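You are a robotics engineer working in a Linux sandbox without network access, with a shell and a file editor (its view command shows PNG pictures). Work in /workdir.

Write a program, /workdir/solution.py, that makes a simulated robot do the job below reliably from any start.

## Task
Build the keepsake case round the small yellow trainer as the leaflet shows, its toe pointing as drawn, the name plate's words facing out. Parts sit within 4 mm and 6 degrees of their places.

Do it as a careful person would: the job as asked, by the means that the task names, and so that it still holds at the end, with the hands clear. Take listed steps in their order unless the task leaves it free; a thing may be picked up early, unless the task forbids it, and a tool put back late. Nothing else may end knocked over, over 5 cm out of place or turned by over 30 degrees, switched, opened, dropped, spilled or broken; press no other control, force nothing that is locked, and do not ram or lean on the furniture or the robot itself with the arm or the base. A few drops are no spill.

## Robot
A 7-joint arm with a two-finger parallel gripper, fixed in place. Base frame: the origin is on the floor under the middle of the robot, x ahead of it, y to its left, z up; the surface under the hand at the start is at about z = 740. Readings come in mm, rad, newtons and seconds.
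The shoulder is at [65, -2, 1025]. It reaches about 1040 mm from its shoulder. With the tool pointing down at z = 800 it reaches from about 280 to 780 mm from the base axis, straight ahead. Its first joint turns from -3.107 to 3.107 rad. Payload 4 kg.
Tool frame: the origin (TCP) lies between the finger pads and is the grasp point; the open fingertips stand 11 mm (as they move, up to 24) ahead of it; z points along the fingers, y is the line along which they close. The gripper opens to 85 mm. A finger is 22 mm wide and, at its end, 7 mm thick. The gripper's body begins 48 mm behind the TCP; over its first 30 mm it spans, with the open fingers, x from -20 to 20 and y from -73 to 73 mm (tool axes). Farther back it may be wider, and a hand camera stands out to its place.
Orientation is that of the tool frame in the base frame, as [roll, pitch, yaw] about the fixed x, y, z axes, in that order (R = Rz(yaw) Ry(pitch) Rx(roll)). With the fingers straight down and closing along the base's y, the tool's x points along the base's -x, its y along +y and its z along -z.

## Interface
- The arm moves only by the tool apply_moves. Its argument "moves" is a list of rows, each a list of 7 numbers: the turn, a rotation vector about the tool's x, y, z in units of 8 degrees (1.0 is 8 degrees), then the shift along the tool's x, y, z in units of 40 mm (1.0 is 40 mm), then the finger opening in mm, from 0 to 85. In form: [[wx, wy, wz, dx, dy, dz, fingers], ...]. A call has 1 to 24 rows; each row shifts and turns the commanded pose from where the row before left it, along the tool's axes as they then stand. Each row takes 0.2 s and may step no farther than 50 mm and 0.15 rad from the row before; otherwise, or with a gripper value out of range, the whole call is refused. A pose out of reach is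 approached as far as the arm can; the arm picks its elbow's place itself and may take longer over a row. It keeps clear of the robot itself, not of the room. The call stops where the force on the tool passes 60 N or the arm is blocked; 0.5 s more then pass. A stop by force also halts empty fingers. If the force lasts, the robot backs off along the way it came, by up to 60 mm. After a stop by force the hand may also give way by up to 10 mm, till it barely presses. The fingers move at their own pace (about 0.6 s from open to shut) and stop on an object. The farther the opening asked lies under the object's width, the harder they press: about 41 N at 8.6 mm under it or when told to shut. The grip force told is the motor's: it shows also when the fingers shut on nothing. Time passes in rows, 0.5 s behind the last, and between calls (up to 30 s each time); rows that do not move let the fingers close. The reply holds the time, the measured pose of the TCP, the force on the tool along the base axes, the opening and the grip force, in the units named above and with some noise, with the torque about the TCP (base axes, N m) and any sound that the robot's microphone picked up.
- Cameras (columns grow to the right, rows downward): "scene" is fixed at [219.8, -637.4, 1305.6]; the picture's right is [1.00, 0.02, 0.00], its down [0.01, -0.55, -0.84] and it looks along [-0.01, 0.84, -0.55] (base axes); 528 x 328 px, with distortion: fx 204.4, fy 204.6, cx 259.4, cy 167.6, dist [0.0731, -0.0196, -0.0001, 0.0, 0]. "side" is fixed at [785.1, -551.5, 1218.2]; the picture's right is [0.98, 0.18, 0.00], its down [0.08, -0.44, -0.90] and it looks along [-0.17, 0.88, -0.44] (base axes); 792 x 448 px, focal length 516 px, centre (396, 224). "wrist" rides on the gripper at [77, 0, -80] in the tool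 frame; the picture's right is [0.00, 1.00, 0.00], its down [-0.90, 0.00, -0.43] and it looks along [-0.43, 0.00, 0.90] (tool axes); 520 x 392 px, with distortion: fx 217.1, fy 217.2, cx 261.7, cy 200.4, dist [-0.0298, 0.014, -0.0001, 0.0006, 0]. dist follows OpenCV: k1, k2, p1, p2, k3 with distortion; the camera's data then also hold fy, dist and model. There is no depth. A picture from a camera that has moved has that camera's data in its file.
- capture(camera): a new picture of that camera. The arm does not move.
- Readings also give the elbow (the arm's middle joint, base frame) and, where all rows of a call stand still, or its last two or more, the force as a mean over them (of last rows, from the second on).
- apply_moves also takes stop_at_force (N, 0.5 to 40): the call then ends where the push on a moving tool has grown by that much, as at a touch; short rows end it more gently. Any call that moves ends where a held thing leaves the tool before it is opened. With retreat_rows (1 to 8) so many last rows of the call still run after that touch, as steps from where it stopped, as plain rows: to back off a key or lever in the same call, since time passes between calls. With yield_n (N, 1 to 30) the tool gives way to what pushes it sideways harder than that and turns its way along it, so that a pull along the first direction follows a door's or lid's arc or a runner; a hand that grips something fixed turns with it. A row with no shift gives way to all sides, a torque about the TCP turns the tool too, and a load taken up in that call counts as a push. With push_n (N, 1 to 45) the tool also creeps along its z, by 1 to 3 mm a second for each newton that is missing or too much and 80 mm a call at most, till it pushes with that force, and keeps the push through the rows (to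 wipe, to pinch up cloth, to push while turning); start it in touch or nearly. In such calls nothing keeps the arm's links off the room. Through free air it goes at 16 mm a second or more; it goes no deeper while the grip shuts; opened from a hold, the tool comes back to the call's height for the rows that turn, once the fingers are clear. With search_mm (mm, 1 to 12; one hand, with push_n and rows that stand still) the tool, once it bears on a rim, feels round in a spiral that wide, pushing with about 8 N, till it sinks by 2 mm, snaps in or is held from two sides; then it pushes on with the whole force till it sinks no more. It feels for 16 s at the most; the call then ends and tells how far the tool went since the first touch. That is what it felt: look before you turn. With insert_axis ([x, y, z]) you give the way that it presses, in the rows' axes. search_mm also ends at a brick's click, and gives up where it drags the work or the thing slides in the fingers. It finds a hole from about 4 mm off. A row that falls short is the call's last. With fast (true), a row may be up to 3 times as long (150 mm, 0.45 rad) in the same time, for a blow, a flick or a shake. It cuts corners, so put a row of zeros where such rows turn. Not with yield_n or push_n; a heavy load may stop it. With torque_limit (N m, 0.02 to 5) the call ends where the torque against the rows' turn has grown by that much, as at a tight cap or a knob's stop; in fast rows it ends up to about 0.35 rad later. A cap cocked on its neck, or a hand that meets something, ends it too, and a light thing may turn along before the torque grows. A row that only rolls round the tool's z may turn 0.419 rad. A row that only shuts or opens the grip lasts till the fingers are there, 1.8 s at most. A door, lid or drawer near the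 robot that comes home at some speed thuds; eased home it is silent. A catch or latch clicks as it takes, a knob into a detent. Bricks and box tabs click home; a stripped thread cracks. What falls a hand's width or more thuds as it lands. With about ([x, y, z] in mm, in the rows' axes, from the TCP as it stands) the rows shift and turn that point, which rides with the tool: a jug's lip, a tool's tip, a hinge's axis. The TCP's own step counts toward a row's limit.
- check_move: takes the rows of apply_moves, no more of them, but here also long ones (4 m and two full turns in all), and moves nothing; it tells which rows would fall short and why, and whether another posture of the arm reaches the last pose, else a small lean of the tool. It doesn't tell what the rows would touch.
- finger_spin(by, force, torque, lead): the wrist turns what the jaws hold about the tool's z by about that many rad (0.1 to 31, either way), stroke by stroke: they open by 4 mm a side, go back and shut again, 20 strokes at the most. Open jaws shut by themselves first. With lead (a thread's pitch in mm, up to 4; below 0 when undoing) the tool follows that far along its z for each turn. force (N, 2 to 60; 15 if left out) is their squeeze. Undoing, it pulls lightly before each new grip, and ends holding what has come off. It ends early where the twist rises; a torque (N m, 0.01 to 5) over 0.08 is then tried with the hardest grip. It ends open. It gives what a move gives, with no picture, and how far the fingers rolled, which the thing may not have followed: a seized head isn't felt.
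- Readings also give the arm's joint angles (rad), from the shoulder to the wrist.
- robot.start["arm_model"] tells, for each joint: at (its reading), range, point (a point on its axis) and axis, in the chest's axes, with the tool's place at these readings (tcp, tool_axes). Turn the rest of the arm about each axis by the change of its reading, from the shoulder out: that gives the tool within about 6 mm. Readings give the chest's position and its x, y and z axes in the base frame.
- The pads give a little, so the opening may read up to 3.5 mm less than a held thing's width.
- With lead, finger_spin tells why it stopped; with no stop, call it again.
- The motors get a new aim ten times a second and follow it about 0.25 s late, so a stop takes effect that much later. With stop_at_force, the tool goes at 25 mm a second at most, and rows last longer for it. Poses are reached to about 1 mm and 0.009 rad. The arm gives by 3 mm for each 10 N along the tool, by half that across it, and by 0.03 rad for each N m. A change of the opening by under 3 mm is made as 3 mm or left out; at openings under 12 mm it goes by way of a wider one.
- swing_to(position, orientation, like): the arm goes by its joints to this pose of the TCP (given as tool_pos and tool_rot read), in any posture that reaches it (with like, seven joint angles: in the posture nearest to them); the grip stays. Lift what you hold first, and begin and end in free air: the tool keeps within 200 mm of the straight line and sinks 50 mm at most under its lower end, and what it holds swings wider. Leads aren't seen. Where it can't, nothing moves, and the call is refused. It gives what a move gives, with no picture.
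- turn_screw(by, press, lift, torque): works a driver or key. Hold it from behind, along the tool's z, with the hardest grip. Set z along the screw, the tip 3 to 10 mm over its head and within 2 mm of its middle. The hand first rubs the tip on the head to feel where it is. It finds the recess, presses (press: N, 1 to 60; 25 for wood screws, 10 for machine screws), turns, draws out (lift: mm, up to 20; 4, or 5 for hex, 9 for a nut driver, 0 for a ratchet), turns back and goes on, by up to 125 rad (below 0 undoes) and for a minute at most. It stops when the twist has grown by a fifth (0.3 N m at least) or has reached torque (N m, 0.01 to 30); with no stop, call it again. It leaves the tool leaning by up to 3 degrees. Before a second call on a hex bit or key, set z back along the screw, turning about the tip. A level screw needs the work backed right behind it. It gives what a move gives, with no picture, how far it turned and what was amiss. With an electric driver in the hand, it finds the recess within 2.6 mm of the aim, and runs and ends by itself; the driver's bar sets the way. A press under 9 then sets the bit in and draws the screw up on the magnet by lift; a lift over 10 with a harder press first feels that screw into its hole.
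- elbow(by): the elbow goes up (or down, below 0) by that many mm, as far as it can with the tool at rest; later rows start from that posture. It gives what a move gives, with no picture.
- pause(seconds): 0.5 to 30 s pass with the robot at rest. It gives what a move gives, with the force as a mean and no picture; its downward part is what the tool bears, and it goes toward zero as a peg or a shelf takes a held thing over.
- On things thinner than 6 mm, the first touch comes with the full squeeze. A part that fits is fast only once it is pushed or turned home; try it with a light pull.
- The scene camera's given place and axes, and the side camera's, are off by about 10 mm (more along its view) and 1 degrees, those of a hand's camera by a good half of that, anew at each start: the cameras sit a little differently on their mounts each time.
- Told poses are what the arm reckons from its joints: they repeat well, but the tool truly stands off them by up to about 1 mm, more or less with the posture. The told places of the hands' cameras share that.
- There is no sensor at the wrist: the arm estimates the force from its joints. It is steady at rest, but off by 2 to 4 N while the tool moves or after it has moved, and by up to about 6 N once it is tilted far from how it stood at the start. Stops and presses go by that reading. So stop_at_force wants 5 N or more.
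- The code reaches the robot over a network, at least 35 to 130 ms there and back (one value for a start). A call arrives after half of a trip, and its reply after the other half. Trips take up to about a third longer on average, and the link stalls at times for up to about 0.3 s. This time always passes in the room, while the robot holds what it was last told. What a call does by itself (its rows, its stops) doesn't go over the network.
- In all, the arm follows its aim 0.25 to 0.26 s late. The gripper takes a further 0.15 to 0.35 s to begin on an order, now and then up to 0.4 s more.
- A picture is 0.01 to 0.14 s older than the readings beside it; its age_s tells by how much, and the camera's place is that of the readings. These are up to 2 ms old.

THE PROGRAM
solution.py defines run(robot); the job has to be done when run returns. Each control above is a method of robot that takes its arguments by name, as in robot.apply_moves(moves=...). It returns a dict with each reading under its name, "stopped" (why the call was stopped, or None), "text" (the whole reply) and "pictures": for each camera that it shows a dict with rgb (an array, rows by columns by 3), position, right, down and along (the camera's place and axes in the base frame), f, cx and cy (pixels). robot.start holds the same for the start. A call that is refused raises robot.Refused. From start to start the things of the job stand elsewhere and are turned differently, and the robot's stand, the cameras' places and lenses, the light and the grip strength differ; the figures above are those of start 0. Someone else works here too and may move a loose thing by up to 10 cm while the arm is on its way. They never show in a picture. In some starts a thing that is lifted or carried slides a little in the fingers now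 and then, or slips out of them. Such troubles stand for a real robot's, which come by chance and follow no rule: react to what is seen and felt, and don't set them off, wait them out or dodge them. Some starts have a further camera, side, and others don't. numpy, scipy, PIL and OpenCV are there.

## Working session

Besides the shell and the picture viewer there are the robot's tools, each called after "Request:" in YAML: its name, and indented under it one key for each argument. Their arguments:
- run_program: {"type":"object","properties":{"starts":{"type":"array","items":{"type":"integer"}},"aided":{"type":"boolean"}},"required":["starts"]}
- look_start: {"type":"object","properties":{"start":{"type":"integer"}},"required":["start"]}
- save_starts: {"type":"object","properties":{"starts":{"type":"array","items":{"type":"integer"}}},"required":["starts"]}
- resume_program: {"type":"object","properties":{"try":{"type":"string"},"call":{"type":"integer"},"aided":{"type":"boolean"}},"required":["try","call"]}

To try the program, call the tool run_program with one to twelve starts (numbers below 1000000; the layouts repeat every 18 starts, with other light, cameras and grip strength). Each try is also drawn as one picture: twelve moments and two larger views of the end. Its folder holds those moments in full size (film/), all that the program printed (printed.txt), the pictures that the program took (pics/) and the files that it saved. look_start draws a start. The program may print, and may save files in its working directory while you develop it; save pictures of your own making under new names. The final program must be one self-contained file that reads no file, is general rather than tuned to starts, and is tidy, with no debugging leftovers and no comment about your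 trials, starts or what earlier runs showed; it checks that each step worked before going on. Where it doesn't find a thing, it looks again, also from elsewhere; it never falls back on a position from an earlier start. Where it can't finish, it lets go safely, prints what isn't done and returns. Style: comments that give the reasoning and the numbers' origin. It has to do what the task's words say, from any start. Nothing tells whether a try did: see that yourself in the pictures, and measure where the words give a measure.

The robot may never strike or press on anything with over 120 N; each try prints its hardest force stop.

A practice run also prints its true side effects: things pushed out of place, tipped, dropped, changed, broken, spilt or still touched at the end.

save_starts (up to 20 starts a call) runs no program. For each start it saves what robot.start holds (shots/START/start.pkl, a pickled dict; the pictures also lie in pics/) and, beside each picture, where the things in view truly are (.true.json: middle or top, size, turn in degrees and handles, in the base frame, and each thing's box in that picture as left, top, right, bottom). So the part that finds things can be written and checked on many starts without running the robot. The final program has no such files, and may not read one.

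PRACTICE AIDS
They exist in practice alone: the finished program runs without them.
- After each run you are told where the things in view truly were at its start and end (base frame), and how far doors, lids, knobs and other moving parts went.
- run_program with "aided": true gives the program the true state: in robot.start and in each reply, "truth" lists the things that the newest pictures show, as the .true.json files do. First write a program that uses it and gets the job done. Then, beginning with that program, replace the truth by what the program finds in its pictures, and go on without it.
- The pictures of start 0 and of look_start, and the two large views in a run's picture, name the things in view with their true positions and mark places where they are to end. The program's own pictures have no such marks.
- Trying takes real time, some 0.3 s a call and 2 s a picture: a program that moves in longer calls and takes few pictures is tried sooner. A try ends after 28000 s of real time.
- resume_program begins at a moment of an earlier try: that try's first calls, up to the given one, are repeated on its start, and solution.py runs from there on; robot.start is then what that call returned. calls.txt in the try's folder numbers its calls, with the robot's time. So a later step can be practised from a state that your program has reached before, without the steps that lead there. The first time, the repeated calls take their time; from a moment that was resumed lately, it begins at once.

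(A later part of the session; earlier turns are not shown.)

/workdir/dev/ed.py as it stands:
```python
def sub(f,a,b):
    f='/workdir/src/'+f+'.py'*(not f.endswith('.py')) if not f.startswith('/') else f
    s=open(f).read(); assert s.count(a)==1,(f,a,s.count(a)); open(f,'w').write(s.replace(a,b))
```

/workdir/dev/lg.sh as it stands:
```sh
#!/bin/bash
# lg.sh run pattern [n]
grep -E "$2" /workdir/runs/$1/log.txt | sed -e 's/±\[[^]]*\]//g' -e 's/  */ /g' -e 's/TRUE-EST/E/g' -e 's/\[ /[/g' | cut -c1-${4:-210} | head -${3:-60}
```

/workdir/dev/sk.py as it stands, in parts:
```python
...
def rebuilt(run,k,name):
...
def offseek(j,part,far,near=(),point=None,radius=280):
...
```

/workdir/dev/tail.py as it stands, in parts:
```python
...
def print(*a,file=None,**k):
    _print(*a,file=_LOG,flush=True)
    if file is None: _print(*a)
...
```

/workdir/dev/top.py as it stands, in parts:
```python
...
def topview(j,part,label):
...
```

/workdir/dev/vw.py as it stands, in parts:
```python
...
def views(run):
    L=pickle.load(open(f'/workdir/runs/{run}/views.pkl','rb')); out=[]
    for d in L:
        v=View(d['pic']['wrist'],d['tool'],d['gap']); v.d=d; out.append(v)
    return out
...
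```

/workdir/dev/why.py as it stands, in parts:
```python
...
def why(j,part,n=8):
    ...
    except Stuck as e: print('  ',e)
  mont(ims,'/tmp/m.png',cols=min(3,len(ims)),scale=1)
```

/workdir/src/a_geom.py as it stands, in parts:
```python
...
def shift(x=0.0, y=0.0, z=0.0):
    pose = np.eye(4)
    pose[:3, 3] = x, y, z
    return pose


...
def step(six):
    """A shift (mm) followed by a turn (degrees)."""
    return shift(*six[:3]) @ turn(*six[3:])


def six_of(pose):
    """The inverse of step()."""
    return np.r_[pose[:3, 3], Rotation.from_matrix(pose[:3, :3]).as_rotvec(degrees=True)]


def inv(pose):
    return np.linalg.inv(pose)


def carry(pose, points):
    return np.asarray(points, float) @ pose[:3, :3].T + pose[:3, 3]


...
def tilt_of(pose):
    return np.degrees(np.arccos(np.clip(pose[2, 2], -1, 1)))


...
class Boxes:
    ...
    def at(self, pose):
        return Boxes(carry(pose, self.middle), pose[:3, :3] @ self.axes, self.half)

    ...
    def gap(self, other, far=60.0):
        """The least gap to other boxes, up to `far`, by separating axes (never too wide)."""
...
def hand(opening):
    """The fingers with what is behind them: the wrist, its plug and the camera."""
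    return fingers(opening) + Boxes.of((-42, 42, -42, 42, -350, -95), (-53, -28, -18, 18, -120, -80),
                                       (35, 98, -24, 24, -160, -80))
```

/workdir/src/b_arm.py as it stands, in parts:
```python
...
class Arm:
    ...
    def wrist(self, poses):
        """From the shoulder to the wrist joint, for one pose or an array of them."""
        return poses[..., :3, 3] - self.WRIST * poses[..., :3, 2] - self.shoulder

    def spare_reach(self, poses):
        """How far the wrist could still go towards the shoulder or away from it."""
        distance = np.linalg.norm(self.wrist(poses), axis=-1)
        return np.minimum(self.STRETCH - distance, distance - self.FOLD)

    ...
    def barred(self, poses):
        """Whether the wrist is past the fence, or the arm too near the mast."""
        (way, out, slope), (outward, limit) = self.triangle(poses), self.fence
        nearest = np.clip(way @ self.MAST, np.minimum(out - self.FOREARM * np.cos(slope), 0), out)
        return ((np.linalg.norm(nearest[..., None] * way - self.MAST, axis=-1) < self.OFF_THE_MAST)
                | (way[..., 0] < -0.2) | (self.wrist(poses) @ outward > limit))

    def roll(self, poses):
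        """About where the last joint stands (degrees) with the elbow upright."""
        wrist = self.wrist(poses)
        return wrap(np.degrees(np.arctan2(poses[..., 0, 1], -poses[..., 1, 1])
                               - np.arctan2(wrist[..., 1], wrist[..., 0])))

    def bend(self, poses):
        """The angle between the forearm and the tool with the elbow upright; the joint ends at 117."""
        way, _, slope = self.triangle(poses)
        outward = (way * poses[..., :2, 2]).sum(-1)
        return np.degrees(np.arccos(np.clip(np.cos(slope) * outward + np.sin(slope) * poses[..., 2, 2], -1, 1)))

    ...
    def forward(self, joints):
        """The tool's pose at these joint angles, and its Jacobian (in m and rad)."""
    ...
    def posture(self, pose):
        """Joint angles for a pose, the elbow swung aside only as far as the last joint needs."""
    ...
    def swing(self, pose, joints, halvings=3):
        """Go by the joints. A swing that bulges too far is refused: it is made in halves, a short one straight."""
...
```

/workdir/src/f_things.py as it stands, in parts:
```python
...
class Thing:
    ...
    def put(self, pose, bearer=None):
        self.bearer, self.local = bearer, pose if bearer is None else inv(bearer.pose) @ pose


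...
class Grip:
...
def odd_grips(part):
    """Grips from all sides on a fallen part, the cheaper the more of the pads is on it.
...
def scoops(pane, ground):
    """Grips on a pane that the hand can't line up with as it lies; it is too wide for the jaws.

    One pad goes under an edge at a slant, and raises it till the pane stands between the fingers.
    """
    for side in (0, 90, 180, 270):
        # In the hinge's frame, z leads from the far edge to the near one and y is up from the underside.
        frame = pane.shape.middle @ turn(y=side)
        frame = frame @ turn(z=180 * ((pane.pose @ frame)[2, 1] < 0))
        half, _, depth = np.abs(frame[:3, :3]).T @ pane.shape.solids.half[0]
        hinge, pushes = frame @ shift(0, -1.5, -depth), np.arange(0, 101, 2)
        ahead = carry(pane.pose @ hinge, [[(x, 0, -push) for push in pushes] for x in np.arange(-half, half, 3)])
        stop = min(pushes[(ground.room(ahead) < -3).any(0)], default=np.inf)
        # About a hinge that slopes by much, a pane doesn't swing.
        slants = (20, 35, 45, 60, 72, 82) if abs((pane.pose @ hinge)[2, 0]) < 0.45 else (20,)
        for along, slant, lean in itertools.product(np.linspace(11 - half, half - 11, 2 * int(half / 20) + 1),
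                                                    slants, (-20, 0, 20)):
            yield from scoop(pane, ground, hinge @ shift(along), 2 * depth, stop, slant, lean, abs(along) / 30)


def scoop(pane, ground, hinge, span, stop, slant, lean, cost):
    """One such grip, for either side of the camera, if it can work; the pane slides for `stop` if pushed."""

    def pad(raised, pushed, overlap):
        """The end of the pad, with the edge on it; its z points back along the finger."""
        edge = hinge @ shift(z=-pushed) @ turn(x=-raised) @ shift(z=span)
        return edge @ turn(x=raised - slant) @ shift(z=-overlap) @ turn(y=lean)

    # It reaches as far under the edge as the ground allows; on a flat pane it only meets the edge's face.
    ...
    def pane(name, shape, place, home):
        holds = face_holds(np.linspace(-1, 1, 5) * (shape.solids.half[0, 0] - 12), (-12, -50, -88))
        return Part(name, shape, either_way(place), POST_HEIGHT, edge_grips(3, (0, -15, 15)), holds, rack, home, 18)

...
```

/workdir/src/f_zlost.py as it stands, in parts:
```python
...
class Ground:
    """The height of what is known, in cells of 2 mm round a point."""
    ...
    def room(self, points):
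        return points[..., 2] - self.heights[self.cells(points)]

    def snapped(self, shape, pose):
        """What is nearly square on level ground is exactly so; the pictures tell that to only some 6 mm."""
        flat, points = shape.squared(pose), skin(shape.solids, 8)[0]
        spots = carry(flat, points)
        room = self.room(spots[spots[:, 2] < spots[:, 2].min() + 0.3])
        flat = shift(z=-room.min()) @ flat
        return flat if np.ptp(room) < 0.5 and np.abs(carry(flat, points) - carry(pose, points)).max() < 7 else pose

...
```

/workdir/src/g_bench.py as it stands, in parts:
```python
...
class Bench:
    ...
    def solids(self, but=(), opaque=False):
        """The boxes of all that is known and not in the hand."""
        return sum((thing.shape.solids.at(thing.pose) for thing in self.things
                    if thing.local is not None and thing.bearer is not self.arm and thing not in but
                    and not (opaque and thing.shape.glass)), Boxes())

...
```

Request:
resume_program:
  try: "025_start5"
  call: 627
  aided: true

```text
start 5: the program ran to its end; ended at 1601 s after 62 calls; force stops 0; side effects: none; picture: runs/033_start5/film.png
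truly, at the start (base frame, mm): oak case base middle [474.0, 343.0, 750.0], turned 147.0 degrees; case back wall middle [258.0, 625.0, 809.0], turned 50.0 degrees; grooved post middle [608.0, 188.0, 809.0], turned -42.0 degrees; grooved post middle [652.0, 148.0, 809.0], turned -42.0 degrees; small yellow trainer middle [718.0, 263.0, 785.0], turned 48.0 degrees; short pane middle [318.0, 482.0, 799.0], turned 50.0 degrees; short pane middle [408.0, 589.0, 799.0], turned 50.0 degrees; long pane middle [310.0, 581.0, 799.0], turned 50.0 degrees; name plate middle [594.0, 129.0, 764.0], turned -42.0 degrees; oak case lid middle [806.0, 49.0, 767.0], turned -100.0 degrees; case lid board middle [736.0, 173.0, 752.0], turned -42.0 degrees
truly, at the end (base frame, mm): oak case base middle [474.0, 343.0, 750.0], turned 147.0 degrees; case back wall middle [442.0, 292.0, 804.0], turned 147.0 degrees; grooved post middle [591.0, 316.0, 804.0], turned 147.0 degrees; grooved post middle [401.0, 437.0, 804.0], turned -123.0 degrees; small yellow trainer middle [468.0, 334.0, 797.0], turned 148.0 degrees; short pane middle [563.0, 273.0, 810.0], turned 57.0 degrees; short pane middle [373.0, 395.0, 810.0], turned -123.0 degrees; long pane middle [541.0, 515.0, 741.0], turned -16.0 degrees; name plate middle [594.0, 129.0, 764.0], turned -42.0 degrees; oak case lid middle [806.0, 49.0, 767.0], turned -100.0 degrees; leaflet middle [707.0, 617.0, 873.0], turned -41.0 degrees; pane rack middle [309.0, 580.0, 753.0], turned -41.0 degrees
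believed [537.17 498.49 741.5 ] -13.428867431136112 89.99996484716266 tool tilt 7.999964847775487 cost 27.960000000000004
over [([536.0, 499.0, 741.0], -13.0, 90)] F [-0.2 -0.3 -2. ] gap 32.1
0 [490. 468.] low 1.0 False [([536.0, 499.0, 741.0], -13.0, 90)] F [ 0.  -0.9 -1. ] gap 32.1
1 [495. 489.] low 0.9 False [([541.0, 514.0, 741.0], -16.0, 90)] F [-0.1 -3.7  1.6] gap 32.4
2 [496. 494.] low 24.3 False [([541.0, 515.0, 741.0], -16.0, 90)] F [ 1.4 -2.3 -2. ] gap 32.1
3 [499. 505.] low 48.0 False [([541.0, 515.0, 741.0], -16.0, 90)] F [ 2.3 -1.7 -3.1] gap 32.1
4 [502. 520.] low 67.6 False [([541.0, 515.0, 741.0], -16.0, 90)] F [ 1.6 -0.2 -1.3] gap 32.1
5 [507. 540.] low 83.8 False [([541.0, 515.0, 741.0], -16.0, 90)] F [ 1.4  0.  -0.3] gap 32.1
6 [513. 564.] low 94.2 False [([541.0, 515.0, 741.0], -16.0, 90)] F [ 1.5 -2.5 -0.6] gap 32.1
7 [514. 565.] low 86.5 False [([541.0, 515.0, 741.0], -16.0, 90)] F [ 1.2 -2.1 -2. ] gap 32.1
shut [([541.0, 515.0, 741.0], -16.0, 90)] F [ 1.2 -2.  -2. ] gap 0.0
cpu 30
```

```bash
cd /workdir; cat > /tmp/e.py <<'E'
exec(open('/workdir/dev/ed.py').read())
s=open('/workdir/src/f_zlost.py').read()
s=open('/workdir/src/f_things.py').read()
a=s.index("        hinge, pushes = frame @ shift(0, -1.5, -depth)"); b=s.index("def scoop(pane, ground, hinge")
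s=s[:a]+'''        hinge, xs, pushes = frame @ shift(0, -1.5, -depth), np.arange(-half, half, 3), np.arange(0, 101, 2)
        ahead = carry(pane.pose @ hinge, [[(x, 0, -push) for push in pushes] for x in xs])
        free = np.where(ground.room(ahead) < -3, pushes, np.inf).min(1)
        touching = xs[free <= free.min() + 2]
        # About a hinge that slopes by much, a pane doesn't swing.
        slants = (20, 35, 45, 60, 72, 82) if abs((pane.pose @ hinge)[2, 0]) < 0.45 else (20,)
        for along in np.linspace(11 - half, half - 11, 2 * int(half / 20) + 1):
            # What is met to one side of the push only turns the pane.
            stop = free.min() if touching.min() - 11 <= along <= touching.max() + 11 else np.inf
            for slant, lean in itertools.product(slants, (-20, 0, 20)):
                yield from scoop(pane, ground, hinge @ shift(along), 2 * depth, stop, slant, lean, abs(along) / 30)


'''+s[b:]
open('/workdir/src/f_things.py','w').write(s)
E
python3 /tmp/e.py; python3 dev/why.py 3 "025_start5,86,long pane" "025_start12,81,long pane" "025_start13,64,right pane" "025_start13,72,right pane" | cut -c1-200; bash dev/mk.sh; cp -r src src_v9
```

```text
long pane 456 4
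   gap 0.4 scoop rack@7 up 0.4 rack strain 0.0 reach 49 roll 9 bend 101 tilt 46 cost 17 w3 [ 87.   0. -70.]
   gap -0.8 scoop rack@6 up -0.8 rack strain 0.0 reach 161 roll 10 bend 67 tilt 43 cost 14 w3 [ 84.   0. -70.]
   gap -2.5 scoop rack@7 up -2.5 rack strain 0.0 reach 180 roll 10 bend 65 tilt 43 cost 15 w3 [ 85.   0. -89.]
   no grip on the long pane is both within reach and clear
long pane 614 54
   gap 0.9 scoop table@6 up 0.9 table strain 0.2 reach 72 roll 74 bend 48 tilt 55 cost 16 w3 [-85.   0. -50.]
   gap 0.9 scoop table@6 up 0.9 table strain 0.4 reach 72 roll -106 bend 48 tilt 55 cost 16 w3 [-85.  -0. -50.]
   gap 0.9 scoop table@6 up 0.9 table strain 0.3 reach 67 roll 77 bend 46 tilt 55 cost 15 w3 [-79.   0. -30.]
  REST [279. 501. 799. 153.  63. -38.] [-0.46 -0.   -0.89] tilt 55 (array([279.07, 501.28, 799.  , 152.87,  63.06, -37.52]), array([-0.46, -0.  , -0.89]), 8, 'tilt', np.float64(54.513441994897164), np
right pane 830 3
   gap -3.3 scoop back wall@7 up -3.3 back wall strain 3.5 reach 3 roll -43 bend 92 tilt 58 cost 12 w3 [  0.   0. -31.]
   gap -5.3 scoop back wall@7 up -5.3 back wall strain 2.4 reach 14 roll -47 bend 80 tilt 41 cost 20 w3 [-34.   0. -28.]
   gap -10.3 scoop long pane@7 up -10.3 long pane strain 2.1 reach 163 roll -145 bend 33 tilt 43 cost 12 w3 [ 13.   0. -50.]
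   no grip on the right pane is both within reach and clear
right pane 772 9
   gap 1.1 scoop table@7 up 1.1 table strain 1.7 reach 23 roll 51 bend 105 tilt 22 cost 25 w3 [-25.  -0. -31.]
   gap 1.1 scoop table@7 up 1.1 table strain 2.3 reach 23 roll -129 bend 105 tilt 22 cost 25 w3 [-25.  -0. -31.]
   gap 1.1 scoop table@7 up 1.1 table strain 0.2 reach 35 roll 52 bend 96 tilt 22 cost 25 w3 [-24.  -0. -11.]
   no grip on the right pane is both within reach and clear
2149 solution.py
```

Request:
run_program:
  starts: [100,101,102,103,104,105,106,107,108,109,110,111]
  aided: true

```text
start 100: the program ran to its end; ended at 692 s after 338 calls; force stops 0; side effects: none; picture: runs/034_start100/film.png
truly, at the start (base frame, mm): oak case base middle [515.0, 301.0, 750.0], turned -152.0 degrees; case back wall middle [267.0, 556.0, 809.0], turned 46.0 degrees; grooved post middle [592.0, 132.0, 809.0], turned -42.0 degrees; grooved post middle [636.0, 92.0, 809.0], turned -42.0 degrees; small yellow trainer middle [702.0, 208.0, 785.0], turned 48.0 degrees; short pane middle [319.0, 410.0, 799.0], turned 46.0 degrees; short pane middle [416.0, 511.0, 799.0], turned 46.0 degrees; long pane middle [317.0, 509.0, 799.0], turned 46.0 degrees; name plate middle [578.0, 73.0, 764.0], turned -42.0 degrees; oak case lid middle [865.0, 72.0, 767.0], turned -14.0 degrees; case lid board middle [720.0, 117.0, 752.0], turned -42.0 degrees; leaflet middle [742.0, 497.0, 873.0], turned -48.0 degrees; pane rack middle [318.0, 508.0, 753.0], turned -44.0 degrees
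truly, at the end (base frame, mm): oak case base middle [516.0, 301.0, 750.0], turned -158.0 degrees; case back wall middle [538.0, 245.0, 804.0], turned -158.0 degrees; grooved post middle [606.0, 380.0, 804.0], turned -157.0 degrees; grooved post middle [396.0, 296.0, 805.0], turned -68.0 degrees; small yellow trainer middle [520.0, 290.0, 797.0], turned -158.0 degrees; short pane middle [625.0, 334.0, 810.0], turned -68.0 degrees; short pane middle [415.0, 250.0, 810.0], turned 112.0 degrees; long pane middle [501.0, 338.0, 810.0], turned 22.0 degrees; name plate middle [491.0, 362.0, 767.0], turned -158.0 degrees; oak case lid middle [520.0, 292.0, 870.0], turned 22.0 degrees; case lid board middle [720.0, 118.0, 752.0], turned -42.0 degrees; leaflet middle [742.0, 497.0, 873.0], turned -48.0 degrees; pane rack middle [318.0, 508.0, 753.0], turned -44.0 degrees
The case is built.
cpu 51

start 101: the program ran to its end; ended at 626 s after 304 calls; force stops 0; side effects: none; picture: runs/034_start101/film.png
truly, at the start (base frame, mm): oak case base middle [336.0, 259.0, 750.0], turned 46.0 degrees; case back wall middle [162.0, 521.0, 809.0], turned 43.0 degrees; grooved post middle [485.0, 66.0, 809.0], turned -43.0 degrees; grooved post middle [529.0, 25.0, 809.0], turned -43.0 degrees; small yellow trainer middle [596.0, 140.0, 785.0], turned 47.0 degrees; short pane middle [206.0, 373.0, 799.0], turned 43.0 degrees; short pane middle [308.0, 468.0, 799.0], turned 43.0 degrees; long pane middle [209.0, 472.0, 799.0], turned 43.0 degrees; name plate middle [471.0, 7.0, 764.0], turned -43.0 degrees; oak case lid middle [740.0, -17.0, 767.0], turned 147.0 degrees; pane rack middle [210.0, 470.0, 753.0], turned -47.0 degrees; leaflet middle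 [602.0, 508.0, 873.0], turned -49.0 degrees
truly, at the end (base frame, mm): oak case base middle [336.0, 259.0, 750.0], turned 46.0 degrees; case back wall middle [292.0, 301.0, 804.0], turned 46.0 degrees; grooved post middle [285.0, 150.0, 804.0], turned 46.0 degrees; grooved post middle [443.0, 312.0, 804.0], turned 136.0 degrees; small yellow trainer middle [328.0, 266.0, 797.0], turned 46.0 degrees; short pane middle [250.0, 185.0, 810.0], turned -44.0 degrees; short pane middle [408.0, 347.0, 810.0], turned -44.0 degrees; long pane middle [364.0, 231.0, 810.0], turned 46.0 degrees; name plate middle [384.0, 213.0, 767.0], turned 46.0 degrees; oak case lid middle [329.0, 266.0, 870.0], turned -134.0 degrees; pane rack middle [210.0, 470.0, 753.0], turned -47.0 degrees; leaflet middle [602.0, 508.0, 873.0], turned -49.0 degrees; case lid board middle [613.0, 50.0, 752.0], turned -43.0 degrees
The case is built.
cpu 46

start 102: the program ran to its end; ended at 792 s after 370 calls; force stops 0; side effects: none; picture: runs/034_start102/film.png
truly, at the start (base frame, mm): oak case base middle [500.0, 302.0, 750.0], turned 48.0 degrees; case back wall middle [246.0, 567.0, 809.0], turned 45.0 degrees; grooved post middle [594.0, 128.0, 809.0], turned -50.0 degrees; grooved post middle [633.0, 82.0, 809.0], turned -50.0 degrees; small yellow trainer middle [714.0, 187.0, 785.0], turned 40.0 degrees; short pane middle [294.0, 420.0, 799.0], turned 45.0 degrees; short pane middle [393.0, 519.0, 799.0], turned 45.0 degrees; long pane middle [294.0, 519.0, 799.0], turned 45.0 degrees; name plate middle [573.0, 71.0, 764.0], turned -50.0 degrees; oak case lid middle [795.0, -21.0, 767.0], turned -46.0 degrees; pane rack middle [295.0, 518.0, 753.0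], turned -45.0 degrees
truly, at the end (base frame, mm): oak case base middle [500.0, 302.0, 750.0], turned 48.0 degrees; case back wall middle [455.0, 342.0, 804.0], turned 48.0 degrees; grooved post middle [454.0, 191.0, 804.0], turned 48.0 degrees; grooved post middle [605.0, 360.0, 804.0], turned 138.0 degrees; small yellow trainer middle [492.0, 309.0, 797.0], turned 48.0 degrees; short pane middle [417.0, 225.0, 810.0], turned -41.0 degrees; short pane middle [567.0, 393.0, 810.0], turned -42.0 degrees; long pane middle [530.0, 276.0, 810.0], turned 48.0 degrees; name plate middle [550.0, 258.0, 767.0], turned 48.0 degrees; oak case lid middle [492.0, 308.0, 870.0], turned 48.0 degrees; pane rack middle [295.0, 518.0, 753.0], turned -45.0 degrees; leaflet middle [692.0, 570.0, 873.0], turned -43.0 degrees; case lid board middle [719.0, 95.0, 752.0], turned -50.0 degrees
slipped left post
Trouble with the left post: the left post slipped out of the fingers.
SLID lid
The case is built.
cpu 73

start 103: the program ran to its end; ended at 644 s after 319 calls; force stops 0; side effects: none; picture: runs/034_start103/film.png
truly, at the start (base frame, mm): oak case base middle [461.0, 404.0, 750.0], turned -51.0 degrees; case back wall middle [231.0, 684.0, 809.0], turned 36.0 degrees; grooved post middle [548.0, 217.0, 809.0], turned -43.0 degrees; grooved post middle [592.0, 176.0, 809.0], turned -43.0 degrees; small yellow trainer middle [659.0, 291.0, 785.0], turned 47.0 degrees; short pane middle [255.0, 531.0, 799.0], turned 36.0 degrees; short pane middle [368.0, 613.0, 799.0], turned 36.0 degrees; long pane middle [271.0, 629.0, 799.0], turned 36.0 degrees; name plate middle [534.0, 158.0, 764.0], turned -43.0 degrees; oak case lid middle [819.0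, 144.0, 764.0], turned -94.0 degrees; pane rack middle [272.0, 627.0, 753.0], turned -54.0 degrees
truly, at the end (base frame, mm): oak case base middle [461.0, 404.0, 750.0], turned -51.0 degrees; case back wall middle [508.0, 442.0, 804.0], turned -51.0 degrees; grooved post middle [359.0, 467.0, 804.0], turned -50.0 degrees; grooved post middle [501.0, 292.0, 804.0], turned 39.0 degrees; small yellow trainer middle [470.0, 412.0, 797.0], turned -50.0 degrees; short pane middle [397.0, 498.0, 810.0], turned 39.0 degrees; short pane middle [539.0, 323.0, 810.0], turned 39.0 degrees; long pane middle [431.0, 379.0, 810.0], turned 129.0 degrees; name plate middle [410.0, 363.0, 767.0], turned -51.0 degrees; oak case lid middle [469.0, 411.0, 870.0], turned -51.0 degrees; pane rack middle [272.0, 627.0, 753.0], turned -54.0 degrees; case lid board middle [676.0, 201.0, 752.0], turned -43.0 degrees; leaflet middle [706.0, 627.0, 873.0], turned -54.0 degrees
The case is built.
cpu 48

start 104: the program ran to its end; ended at 635 s after 315 calls; force stops 0; side effects: none; picture: runs/034_start104/film.png
truly, at the start (base frame, mm): oak case base middle [487.0, 189.0, 750.0], turned 40.0 degrees; case back wall middle [250.0, 453.0, 809.0], turned 42.0 degrees; grooved post middle [565.0, 8.0, 809.0], turned -49.0 degrees; grooved post middle [605.0, -37.0, 809.0], turned -49.0 degrees; small yellow trainer middle [684.0, 71.0, 785.0], turned 41.0 degrees; short pane middle [290.0, 303.0, 799.0], turned 42.0 degrees; short pane middle [394.0, 397.0, 799.0], turned 42.0 degrees; long pane middle [295.0, 402.0, 799.0], turned 42.0 degrees; name plate middle [546.0, -50.0, 764.0], turned -49.0 degrees; oak case lid middle [783.0, -80.0, 767.0],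 turned -149.0 degrees; case lid board middle [691.0, -21.0, 752.0], turned -49.0 degrees
truly, at the end (base frame, mm): oak case base middle [486.0, 189.0, 750.0], turned 40.0 degrees; case back wall middle [448.0, 235.0, 804.0], turned 40.0 degrees; grooved post middle [425.0, 86.0, 804.0], turned 40.0 degrees; grooved post middle [598.0, 231.0, 804.0], turned 130.0 degrees; small yellow trainer middle [479.0, 196.0, 797.0], turned 40.0 degrees; short pane middle [392.0, 124.0, 810.0], turned -50.0 degrees; short pane middle [566.0, 270.0, 810.0], turned -50.0 degrees; long pane middle [512.0, 158.0, 810.0], turned 40.0 degrees; name plate middle [529.0, 138.0, 767.0], turned 40.0 degrees; oak case lid middle [480.0, 196.0, 870.0], turned -140.0 degrees; leaflet middle [725.0, 351.0, 873.0], turned -45.0 degrees; pane rack middle [297.0, 401.0, 753.0], turned -48.0 degrees; case lid board middle [691.0, -21.0, 752.0], turned -49.0 degrees
The case is built.
cpu 47

start 105: the program ran to its end; ended at 2080 s after 696 calls; force stops 0; side effects: none; picture: runs/034_start105/film.png
truly, at the start (base frame, mm): oak case base middle [413.0, 326.0, 750.0], turned -114.0 degrees; case back wall middle [165.0, 571.0, 809.0], turned 51.0 degrees; grooved post middle [481.0, 155.0, 809.0], turned -45.0 degrees; grooved post middle [524.0, 113.0, 809.0], turned -45.0 degrees; small yellow trainer middle [595.0, 225.0, 785.0], turned 45.0 degrees; short pane middle [229.0, 430.0, 799.0], turned 51.0 degrees; short pane middle [317.0, 539.0, 799.0], turned 51.0 degrees; long pane middle [218.0, 528.0, 799.0], turned 51.0 degrees; name plate middle [465.0, 97.0, 764.0], turned -45.0 degrees; oak case lid middle [690.0, 57.0, 767.0], turned -120.0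 degrees; pane rack middle [220.0, 527.0, 753.0], turned -39.0 degrees
truly, at the end (base frame, mm): oak case base middle [414.0, 327.0, 750.0], turned -114.0 degrees; case back wall middle [469.0, 302.0, 804.0], turned -114.0 degrees; grooved post middle [424.0, 446.0, 804.0], turned -113.0 degrees; grooved post middle [332.0, 239.0, 804.0], turned -25.0 degrees; small yellow trainer middle [424.0, 323.0, 797.0], turned -114.0 degrees; short pane middle [469.0, 426.0, 810.0], turned -24.0 degrees; short pane middle [378.0, 219.0, 810.0], turned -24.0 degrees; long pane middle [378.0, 343.0, 810.0], turned 66.0 degrees; name plate middle [353.0, 353.0, 767.0], turned -114.0 degrees; oak case lid middle [688.0, 58.0, 767.0], turned -120.0 degrees; case lid board middle [609.0, 134.0, 752.0], turned -45.0 degrees
slipped left post
Trouble with the left post: the left post slipped out of the fingers.
slipped lid
Trouble with the lid: the lid slipped out of the fingers.
Trouble with the lid: no grip on the lid will do for its place.
Trouble with the lid: no grip on the lid will do for its place.
Trouble with the lid: no grip on the lid will do for its place.
Trouble with the lid: no grip on the lid will do for its place.
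Trouble with the lid: no grip on the lid will do for its place.
Trouble with the lid: no grip on the lid will do for its place.
Stopped: the lid could not be put in. Not in place: lid.
cpu 675

start 106: the program ran to its end; ended at 962 s after 442 calls; force stops 0; side effects: none; picture: runs/034_start106/film.png
truly, at the start (base frame, mm): oak case base middle [526.0, 241.0, 750.0], turned -101.0 degrees; case back wall middle [306.0, 513.0, 809.0], turned 54.0 degrees; grooved post middle [634.0, 83.0, 809.0], turned -45.0 degrees; grooved post middle [677.0, 40.0, 809.0], turned -45.0 degrees; small yellow trainer middle [748.0, 153.0, 785.0], turned 45.0 degrees; short pane middle [377.0, 376.0, 799.0], turned 54.0 degrees; short pane middle [459.0, 490.0, 799.0], turned 54.0 degrees; long pane middle [361.0, 474.0, 799.0], turned 54.0 degrees; name plate middle [618.0, 24.0, 764.0], turned -45.0 degrees; oak case lid middle [890.0, -6.0, 767.0], turned 151.0 degrees; pane rack middle [362.0, 473.0, 753.0], turned -36.0 degrees
truly, at the end (base frame, mm): oak case base middle [526.0, 241.0, 750.0], turned -101.0 degrees; case back wall middle [586.0, 230.0, 804.0], turned -101.0 degrees; grooved post middle [508.0, 359.0, 804.0], turned -99.0 degrees; grooved post middle [466.0, 137.0, 804.0], turned -10.0 degrees; small yellow trainer middle [537.0, 239.0, 797.0], turned -101.0 degrees; short pane middle [558.0, 350.0, 810.0], turned -11.0 degrees; short pane middle [517.0, 128.0, 810.0], turned -11.0 degrees; long pane middle [487.0, 248.0, 810.0], turned 79.0 degrees; name plate middle [461.0, 253.0, 767.0], turned -101.0 degrees; oak case lid middle [537.0, 240.0, 870.0], turned -101.0 degrees; pane rack middle [362.0, 473.0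, 753.0], turned -36.0 degrees; leaflet middle [756.0, 476.0, 873.0], turned -44.0 degrees; case lid board middle [762.0, 62.0, 752.0], turned -45.0 degrees
slipped left post
Trouble with the left post: the left post slipped out of the fingers.
Trouble with the left post: the arm was stopped on its way (it found no way there; nothing moved).
slipped long pane
Trouble with the long pane: the long pane slipped out of the fingers.
SLID lid
The case is built.
cpu 123

start 107: the program ran to its end; ended at 649 s after 303 calls; force stops 0; side effects: none; picture: runs/034_start107/film.png
truly, at the start (base frame, mm): oak case base middle [425.0, 230.0, 750.0], turned -138.0 degrees; case back wall middle [226.0, 471.0, 809.0], turned 39.0 degrees; grooved post middle [566.0, 23.0, 809.0], turned -50.0 degrees; grooved post middle [605.0, -23.0, 809.0], turned -50.0 degrees; small yellow trainer middle [685.0, 83.0, 785.0], turned 40.0 degrees; short pane middle [259.0, 320.0, 799.0], turned 39.0 degrees; short pane middle [367.0, 408.0, 799.0], turned 39.0 degrees; long pane middle [269.0, 418.0, 799.0], turned 39.0 degrees; name plate middle [545.0, -34.0, 764.0], turned -50.0 degrees; oak case lid middle [758.0, -118.0, 767.0], turned 46.0 degrees; leaflet middle [686.0, 423.0, 873.0], turned -42.0 degrees; pane rack middle [270.0, 417.0, 753.0], turned -51.0 degrees
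truly, at the end (base frame, mm): oak case base middle [425.0, 230.0, 750.0], turned -138.0 degrees; case back wall middle [465.0, 185.0, 804.0], turned -138.0 degrees; grooved post middle [483.0, 335.0, 804.0], turned -138.0 degrees; grooved post middle [314.0, 185.0, 804.0], turned -49.0 degrees; small yellow trainer middle [433.0, 222.0, 797.0], turned -138.0 degrees; short pane middle [517.0, 298.0, 810.0], turned -49.0 degrees; short pane middle [348.0, 147.0, 810.0], turned -48.0 degrees; long pane middle [399.0, 260.0, 810.0], turned 41.0 degrees; name plate middle [381.0, 279.0, 767.0], turned -138.0 degrees; oak case lid middle [432.0, 222.0, 870.0], turned 41.0 degrees; pane rack middle [270.0, 417.0, 753.0], turned -51.0 degrees; leaflet middle [686.0, 423.0, 873.0], turned -42.0 degrees; case lid board middle [691.0, -9.0, 752.0], turned -50.0 degrees
The case is built.
cpu 48

start 108: the program ran to its end; ended at 655 s after 320 calls; force stops 0; side effects: none; picture: runs/034_start108/film.png
truly, at the start (base frame, mm): oak case base middle [534.0, 333.0, 750.0], turned -147.0 degrees; case back wall middle [300.0, 584.0, 809.0], turned 48.0 degrees; grooved post middle [664.0, 127.0, 809.0], turned -46.0 degrees; grooved post middle [706.0, 84.0, 809.0], turned -46.0 degrees; small yellow trainer middle [780.0, 195.0, 785.0], turned 44.0 degrees; short pane middle [356.0, 440.0, 799.0], turned 48.0 degrees; short pane middle [449.0, 544.0, 799.0], turned 48.0 degrees; long pane middle [350.0, 539.0, 799.0], turned 48.0 degrees; name plate middle [647.0, 69.0, 764.0], turned -46.0 degrees; oak case lid middle [804.0, 0.0, 766.0], turned -135.0 degrees
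truly, at the end (base frame, mm): oak case base middle [536.0, 334.0, 750.0], turned -165.0 degrees; case back wall middle [551.0, 276.0, 804.0], turned -165.0 degrees; grooved post middle [635.0, 401.0, 804.0], turned -166.0 degrees; grooved post middle [417.0, 344.0, 805.0], turned -75.0 degrees; small yellow trainer middle [539.0, 325.0, 797.0], turned -166.0 degrees; short pane middle [649.0, 352.0, 810.0], turned 105.0 degrees; short pane middle [429.0, 295.0, 810.0], turned 105.0 degrees; long pane middle [526.0, 372.0, 810.0], turned 15.0 degrees; name plate middle [519.0, 398.0, 767.0], turned -165.0 degrees; oak case lid middle [540.0, 324.0, 870.0], turned -165.0 degrees; leaflet middle [822.0, 495.0, 873.0], turned -35.0 degrees; case lid board middle [791.0, 103.0, 752.0], turned -46.0 degrees; pane rack middle [352.0, 538.0, 753.0], turned -42.0 degrees
SLID lid
The case is built.
cpu 48

start 109: the program ran to its end; ended at 688 s after 344 calls; force stops 0; side effects: none; picture: runs/034_start109/film.png
truly, at the start (base frame, mm): oak case base middle [448.0, 219.0, 750.0], turned 22.0 degrees; case back wall middle [228.0, 447.0, 809.0], turned 49.0 degrees; grooved post middle [543.0, -5.0, 809.0], turned -37.0 degrees; grooved post middle [591.0, -41.0, 809.0], turned -37.0 degrees; small yellow trainer middle [646.0, 81.0, 785.0], turned 53.0 degrees; short pane middle [286.0, 303.0, 799.0], turned 49.0 degrees; short pane middle [378.0, 408.0, 799.0], turned 49.0 degrees; long pane middle [279.0, 402.0, 799.0], turned 49.0 degrees; name plate middle [535.0, -65.0, 764.0], turned -37.0 degrees; oak case lid middle [805.0, -52.0, 767.0], turned 11.0 degrees; case lid board middle [672.0, -8.0, 752.0], turned -37.0 degrees
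truly, at the end (base frame, mm): oak case base middle [448.0, 219.0, 750.0], turned 22.0 degrees; case back wall middle [425.0, 275.0, 804.0], turned 22.0 degrees; grooved post middle [358.0, 140.0, 804.0], turned 22.0 degrees; grooved post middle [567.0, 225.0, 804.0], turned 111.0 degrees; small yellow trainer middle [444.0, 228.0, 797.0], turned 22.0 degrees; short pane middle [339.0, 187.0, 810.0], turned 112.0 degrees; short pane middle [549.0, 271.0, 810.0], turned 112.0 degrees; long pane middle [462.0, 183.0, 810.0], turned 22.0 degrees; name plate middle [473.0, 159.0, 767.0], turned 22.0 degrees; oak case lid middle [444.0, 228.0, 870.0], turned 22.0 degrees; leaflet middle [665.0, 410.0, 873.0], turned -47.0 degrees; pane rack middle [281.0, 400.0, 753.0], turned -41.0 degrees; case lid board middle [672.0, -8.0, 752.0], turned -37.0 degrees
slipped back wall
Trouble with the back wall: the back wall slipped out of the fingers.
The case is built.
cpu 78

start 110: the program ran to its end; ended at 731 s after 351 calls; force stops 0; side effects: none; picture: runs/034_start110/film.png
truly, at the start (base frame, mm): oak case base middle [589.0, 336.0, 750.0], turned 56.0 degrees; case back wall middle [369.0, 552.0, 809.0], turned 41.0 degrees; grooved post middle [669.0, 122.0, 809.0], turned -46.0 degrees; grooved post middle [710.0, 78.0, 809.0], turned -46.0 degrees; small yellow trainer middle [784.0, 189.0, 785.0], turned 44.0 degrees; short pane middle [405.0, 402.0, 799.0], turned 41.0 degrees; short pane middle [512.0, 493.0, 799.0], turned 41.0 degrees; long pane middle [413.0, 501.0, 799.0], turned 41.0 degrees; name plate middle [651.0, 64.0, 764.0], turned -46.0 degrees; oak case lid middle [915.0, 26.0, 767.0], turned 82.0 degrees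; case lid board middle [795.0, 97.0, 752.0], turned -46.0 degrees
truly, at the end (base frame, mm): oak case base middle [564.0, 302.0, 750.0], turned 75.0 degrees; case back wall middle [505.0, 318.0, 804.0], turned 75.0 degrees; grooved post middle [572.0, 183.0, 804.0], turned 76.0 degrees; grooved post middle [632.0, 401.0, 804.0], turned 164.0 degrees; small yellow trainer middle [553.0, 305.0, 797.0], turned 75.0 degrees; short pane middle [523.0, 196.0, 810.0], turned -15.0 degrees; short pane middle [583.0, 414.0, 810.0], turned -15.0 degrees; long pane middle [601.0, 292.0, 810.0], turned 75.0 degrees; name plate middle [627.0, 285.0, 767.0], turned 75.0 degrees; oak case lid middle [554.0, 306.0, 870.0], turned 75.0 degrees; pane rack middle [414.0, 499.0, 753.0], turned -49.0 degrees; leaflet middle [766.0, 529.0, 873.0], turned -45.0 degrees; case lid board middle [795.0, 97.0, 752.0], turned -46.0 degrees
The case is built.
cpu 53

start 111: the program ran to its end; ended at 379 s after 160 calls; force stops 0; side effects: none; picture: runs/034_start111/film.png
truly, at the start (base frame, mm): oak case base middle [609.0, 335.0, 750.0], turned -133.0 degrees; case back wall middle [354.0, 511.0, 809.0], turned 58.0 degrees; grooved post middle [687.0, 67.0, 809.0], turned -36.0 degrees; grooved post middle [736.0, 32.0, 809.0], turned -36.0 degrees; small yellow trainer middle [789.0, 154.0, 785.0], turned 54.0 degrees; short pane middle [435.0, 379.0, 799.0], turned 58.0 degrees; short pane middle [509.0, 498.0, 799.0], turned 58.0 degrees; long pane middle [412.0, 475.0, 799.0], turned 58.0 degrees; name plate middle [680.0, 7.0, 764.0], turned -36.0 degrees; oak case lid middle [915.0, 2.0, 767.0], turned -156.0 degrees
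truly, at the end (base frame, mm): oak case base middle [588.0, 322.0, 750.0], turned -115.0 degrees; case back wall middle [642.0, 296.0, 804.0], turned -115.0 degrees; grooved post middle [620.0, 516.0, 749.0], turned 28.0 degrees; grooved post middle [736.0, 32.0, 809.0], turned -36.0 degrees; small yellow trainer middle [789.0, 154.0, 785.0], turned 54.0 degrees; short pane middle [435.0, 379.0, 799.0], turned 58.0 degrees; short pane middle [509.0, 498.0, 799.0], turned 58.0 degrees; long pane middle [412.0, 475.0, 799.0], turned 58.0 degrees; name plate middle [680.0, 7.0, 764.0], turned -36.0 degrees; oak case lid middle [915.0, 2.0, 767.0], turned -156.0 degrees; pane rack middle [414.0, 474.0, 753.0], turned -32.0 degrees; leaflet middle [873.0, 459.0, 873.0], turned -50.0 degrees
slipped back wall
Trouble with the back wall: the back wall slipped out of the fingers.
slipped left post
Trouble with the left post: the left post slipped out of the fingers.
Stopped: no grip on the left post is both within reach and clear. Not in place: left post, right post, trainer, left pane, right pane, long pane, name plate, lid.
cpu 108
```

```bash
cd /workdir; bash dev/lg.sh 034_start105 'lid' 200 220 | grep -v review | sed -n 3,22p; echo; bash dev/lg.sh 034_start111 'slipped|sought|plan|rest|apply|grooves' 30 220;  echo; bash dev/lg.sh 034_start106 'slipped|refused|sought|rest|Trouble' 30 220; python3 dev/why.py 8 "034_start111,99,left post"
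```

```text
 59.1 v7 settled: lid {sup 0.98/0.96 n461 d [0. -0.1 -0.1 0. 0.1 -0.1] E[-0.5 0.5 0.8 yaw 0.1 tilt 0]}
 715.6 v60 twins: lid [0.96]
 715.6 v60 located: lid {sup 0.96/0.95 n254 d [-0. 0. 0. -0.1 -0. 0. ] E[-0.4 -0.6 -0.2 yaw 0.5 tilt 0]}
 715.6 v60 plan: lid 1.3 24 2 [0. 0. 6.65 180. 0. 0. ]
 725.1 v61 before the grip: lid {sup 0.92/0.89 n345 d [0.1 -0.1 0.1 -0.1 0.1 -0. ] E[-0.5 -0.6 -0.3 yaw 0.5 tilt 0]} {sup 0.71/0.67 n91 d [0.2 -0.3 0.3 -0.3 0. 0.1] E[-0.7 -0.3 -0.6 yaw 0.4 tilt 0]}
 730.8 v62 gripped: lid 14.0 {sup 0.91/0.89 n44 d [-0. -0.1 -0.2 -0.2 -0.1 0.1] E[-0.1 -0.2 -0.5 yaw 0.4 tilt 0]} believed E[-0.1 -0.2 -0.3 yaw 0.4 tilt 0]
 732.9 v62 slipped: lid [689.9 58.78 813.57 -0.25 -0.24 59.7 ] [689.65 57.78 785.27 -0.4 -0.19 59.45]
Trouble with the lid: the lid slipped out of the fingers.
 818.6 v71 sought: lid {sup 0.98/0.95 n111 d [-0.2 0.1 -0.2 -0.7 -0.2 -0. ] E[-0.5 0.6 -19.4 yaw 0.5 tilt 0]} 1.80 [-0. 0.01 -1. ]
 933.6 v79 sought: lid {sup 0.98/0.95 n222 d [0.3 0.2 0.7 0.2 -0.2 -0. ] E[-1.0 0.3 -20.4 yaw 0.5 tilt 0]} 1.80 [-0. -0. -1.]
Trouble with the lid: no grip on the lid will do for its place.
1047.0 v88 sought: lid {sup 0.99/0.97 n97 d [0.1 0. -0.2 0.2 0.1 0. ] E[0.7 -0.3 -20.2 yaw 0.5 tilt 0]} 1.80 [0.01 -0.01 -1. ]
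1160.3 v96 sought: lid {sup 0.93/0.92 n246 d [0.1 -0.3 0.2 -0.3 0.2 -0. ] E[0.6 -0.3 -20.0 yaw 0.5 tilt 0]} 1.80 [0. 0. -1.]
Trouble with the lid: no grip on the lid will do for its place.
1275.2 v105 sought: lid {sup 1.00/1.00 n111 d [-0.4 -0.3 0.8 -0.8 -0. -0. ] E[0.8 -0.1 -20.8 yaw 0.5 tilt 0]} 1.80 [-0. 0.01 -1. ]
1390.0 v113 sought: lid {sup 0.95/0.95 n246 d [-0. -0. 0.1 -0.1 -0. -0. ] E[0.8 -0.3 -20.2 yaw 0.5 tilt 0]} 1.80 [-0. 0. -1.]
Trouble with the lid: no grip on the lid will do for its place.
1503.8 v122 sought: lid {sup 0.99/0.97 n111 d [0. -0. 0.1 -0.1 -0. -0. ] E[-1.0 0.3 -20.3 yaw 0.6 tilt 0]} 1.80 [0. 0. -1.]
1617.5 v130 sought: lid {sup 0.99/0.96 n222 d [0.1 0. 0.1 0. 0.1 -0. ] E[-0.9 0.3 -20.5 yaw 0.5 tilt 0]} 1.80 [-0. 0. -1.]
Trouble with the lid: no grip on the lid will do for its place.

 82.6 v8 plan: back wall 4.2 18 1 [0. 0. -12.03 180. 0. 0. ]
 101.9 v10 plan: back wall 4.2 1 1 [0. 0. -12.03 180. 0. 0. ]
 [apply_moves] 103.3 stopped=stopped in row 5: the held thing left the tool; the commanded pose is now the measured one sound=None F=[-0.1, -0.3, 0.0] gap=0.0
 103.3 v10 slipped: back wall [354.19 510.9 953.68 0.25 0. 58.21] [354.52 510.85 867.88 0. 0. 58.26]
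Trouble with the back wall: the back wall slipped out of the fingers.
 171.2 v18 sought: back wall {sup 0.88/0.82 n2877 d [0. 0. 0. 0. -0. 0.] E[0.2 -0.4 -0.7 yaw -0.1 tilt 0]} 0.52 [-0. -0. 1.]
 171.2 v18 plan: back wall 5.1 18 1 [2.25 0. -12.23 179.32 -0. -15.69]
 211.0 v19 plan: back wall 5.1 1 1 [2.25 0. -12.23 179.32 -0. -15.69]
 250.6 v22 plan: back wall 1.0 23 1 [-0. -0. -12.03 0. 180. 0. ]
 290.5 v25 plan: left post 3.3 20 1 [-0. -2.16 -9.77 -122.05 -122.05 -10.68]
 303.4 v27 plan: left post 2.0 1 1 [-0. -2.16 -9.77 -122.05 -122.05 -10.68]
 312.6 v27 slipped: left post [592.11 425.45 1018.16 -0.07 0.04 -113.44] [687.06 67.18 867.47 0. 0. -34.82]
Trouble with the left post: the left post slipped out of the fingers.
 378.5 v35 sought: left post {sup 0.95/0.86 n1057 d [0.2 0.4 0.1 0.2 -0.1 -0.5] E[-0.4 -0.2 -0.5 yaw -0.3 tilt 90]} 1.29 [0.02 -1. 0. ]
 378.5 v35 grooves: [0.5 0.5 -0.03 -0.01]

 170.5 v15 slipped: left post [508.11 358.54 1016.88 -0.03 -0.16 -100.13] [634.52 83.29 867.98 0. 0. -45.59]
Trouble with the left post: the left post slipped out of the fingers.
 242.6 v23 sought: left post {sup 0.88/0.85 n1552 d [-0. 0. 0. 0. 0. -0.] E[0.1 -0.4 -0.4 yaw -29.5 tilt 90]} 1.14 [1. 0. -0.]
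 242.6 v23 rest: left post [518.82 242.21 875.66 0. 0. 179.53] [0. 0. 1.] 4 tilt 0.2 0.6
 296.0 v24 refused: 3 [1.6 0.42 0. 2.73 -1.61 -1.57 -0.01] [0.714, 0.204, -0.084, 1.559, 0.019, 1.379, 1.761] it found no way there; nothing moved
 301.4 v24 refused: 2 [1.6 0.42 0. 2.73 -1.61 -1.57 -0.01] [1.187, 0.309, -0.002, 2.145, -0.707, -0.082, 0.794] it found no way there; nothing moved
 304.4 v24 refused: 1 [1.6 0.42 0. 2.73 -1.61 -1.57 -0.01] [1.37, 0.363, -0.026, 2.442, -1.154, -0.834, 0.391] it found no way there; nothing moved
 304.4 v24 refused: 0 [1.48 0.39 -0.01 2.59 -1.38 -1.2 0.19] [1.37, 0.363, -0.026, 2.442, -1.154, -0.834, 0.391] it found no way there; nothing moved
 307.1 v24 refused: 0 [1.6 0.42 0. 2.73 -1.61 -1.57 -0.01] [0.771, 0.588, -0.967, 2.531, -1.403, -1.6, 0.349] it found no way there; nothing moved
Trouble with the left post: the arm was stopped on its way (it found no way there; nothing moved).
 307.1 v24 rest: left post [518.82 242.21 875.66 0. 0. 179.53] [0. 0. 1.] 4 tilt 67.1 0.6
 426.9 v32 sought: left post {sup 0.87/0.84 n1332 d [-0. -0. 0. 0. -0. 0.] E[-0.3 -0.1 -0.9 yaw -0.1 tilt 0]} 0.75 [0. -0. 1.]
 746.0 v60 slipped: long pane [362.32 472.22 930.25 -0.03 -0.15 54.49] [362.26 472.41 849.05 0. 0. 54.42]
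Trouble with the long pane: the long pane slipped out of the fingers.
left post 1172 0
   no grip on the left post is both within reach and clear
```

```bash
cd /workdir; cat > /tmp/t.py <<'E'
sys_argv=None
exec(open('/workdir/dev/why.py').read())
V=views('034_start106'); d=V[24].d; j,part,V=rebuilt('034_start106',24,'left post'); local=d['held'][1]
pose=step([518.82,242.21,875.66,0,0,179.53]); a=j.arm
for z in (0,28,54,76,120,160):
    g=shift(z=z)@pose@inv(local); q=a.posture(g); print(z,a.wrist(g),a.spare_reach(g),a.barred(g),a.roll(g),a.bend(g),q,six_of(inv(g)@a.forward(q)[0]))
j,part,V=rebuilt('034_start111',35,'left post')
f=offseek(j,part,V[28:32],V[32:36],np.array([592,425,0.]))
part.put(Ground(j.solids([part]),f.pose[:3,3]).snapped(part.shape,f.pose)); print(part.pose)
cv2.imwrite('/tmp/m.png',topview(j,part,'')); why(j,part,8)
import collections
for g in odd_grips(part):
    W=part.pose@g.taking
    if tilt_of(W[0])>100 and abs(W[0][2,1])<.3: print('%.0f %.0f %s %.0f %.0f %.1f'%(180-tilt_of(W[0]),j.arm.spare_reach(W[0]),j.arm.barred(W[0]),j.arm.roll(W[0]),j.arm.bend(shift(z=128)@W[0]),hand(g.opening).at(W[0]).gap(j.solids([part])+j.TOP)),end=' | ') if j.arm.spare_reach(W[0])>0 else 0
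E
python3 /tmp/t.py | cut -c1-2500
```

```text
0 [ 133.31  244.68 -229.53] 89.00178875327276 False -61.88770724224376 102.06929937975755 [ 1.07  1.45  0.    2.15 -1.12 -1.78 -0.41] [ 0.08 -0.02  0.01  0.01  0.   -0.  ]
28 [ 133.31  244.68 -201.53] 71.87879494877615 False -61.88770724224376 101.6353006846799 [ 1.07  1.37  0.    2.21 -1.12 -1.78 -0.39] [ 0.01 -0.   -0.    0.    0.   -0.  ]
54 [ 133.31  244.68 -175.53] 57.316077254554955 False -61.88770724224376 101.02756756710917 [ 1.07  1.3   0.    2.26 -1.11 -1.77 -0.37] [ 0.65  0.03  0.36  0.05  0.01 -0.01]
76 [ 133.31  244.68 -153.53] 46.13482965925789 False -61.88770724224376 100.34064810170683 [ 1.07  1.24  0.    2.29 -1.11 -1.75 -0.35] [ 0.38 -0.06  0.18  0.04  0.   -0.  ]
120 [ 133.31  244.68 -109.53] 27.391302562915314 False -61.88770724224376 98.42759566531267 [ 1.07  1.1   0.    2.35 -1.1  -1.72 -0.28] [ 0.05 -0.01  0.01  0.    0.   -0.  ]
160 [133.31 244.68 -69.53] 15.18073096815641 False -61.88770724224376 95.99303927887793 [ 1.07  0.97  0.    2.39 -1.09 -1.68 -0.2 ] [ 0.07  0.19 -0.03  0.01 -0.01  0.01]
 far [617.59 521.98 749.72] [1.22 1.22 1.22]
 fit 0.95 col 1.28 [620.11 516.57 748.79] 28.0 90.0
[[  0.88   0.    -0.47 592.84]
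 [  0.47   0.     0.88 567.19]
 [  0.    -1.     0.   749.  ]
 [  0.     0.     0.     1.  ]]
left post 1172 0
```

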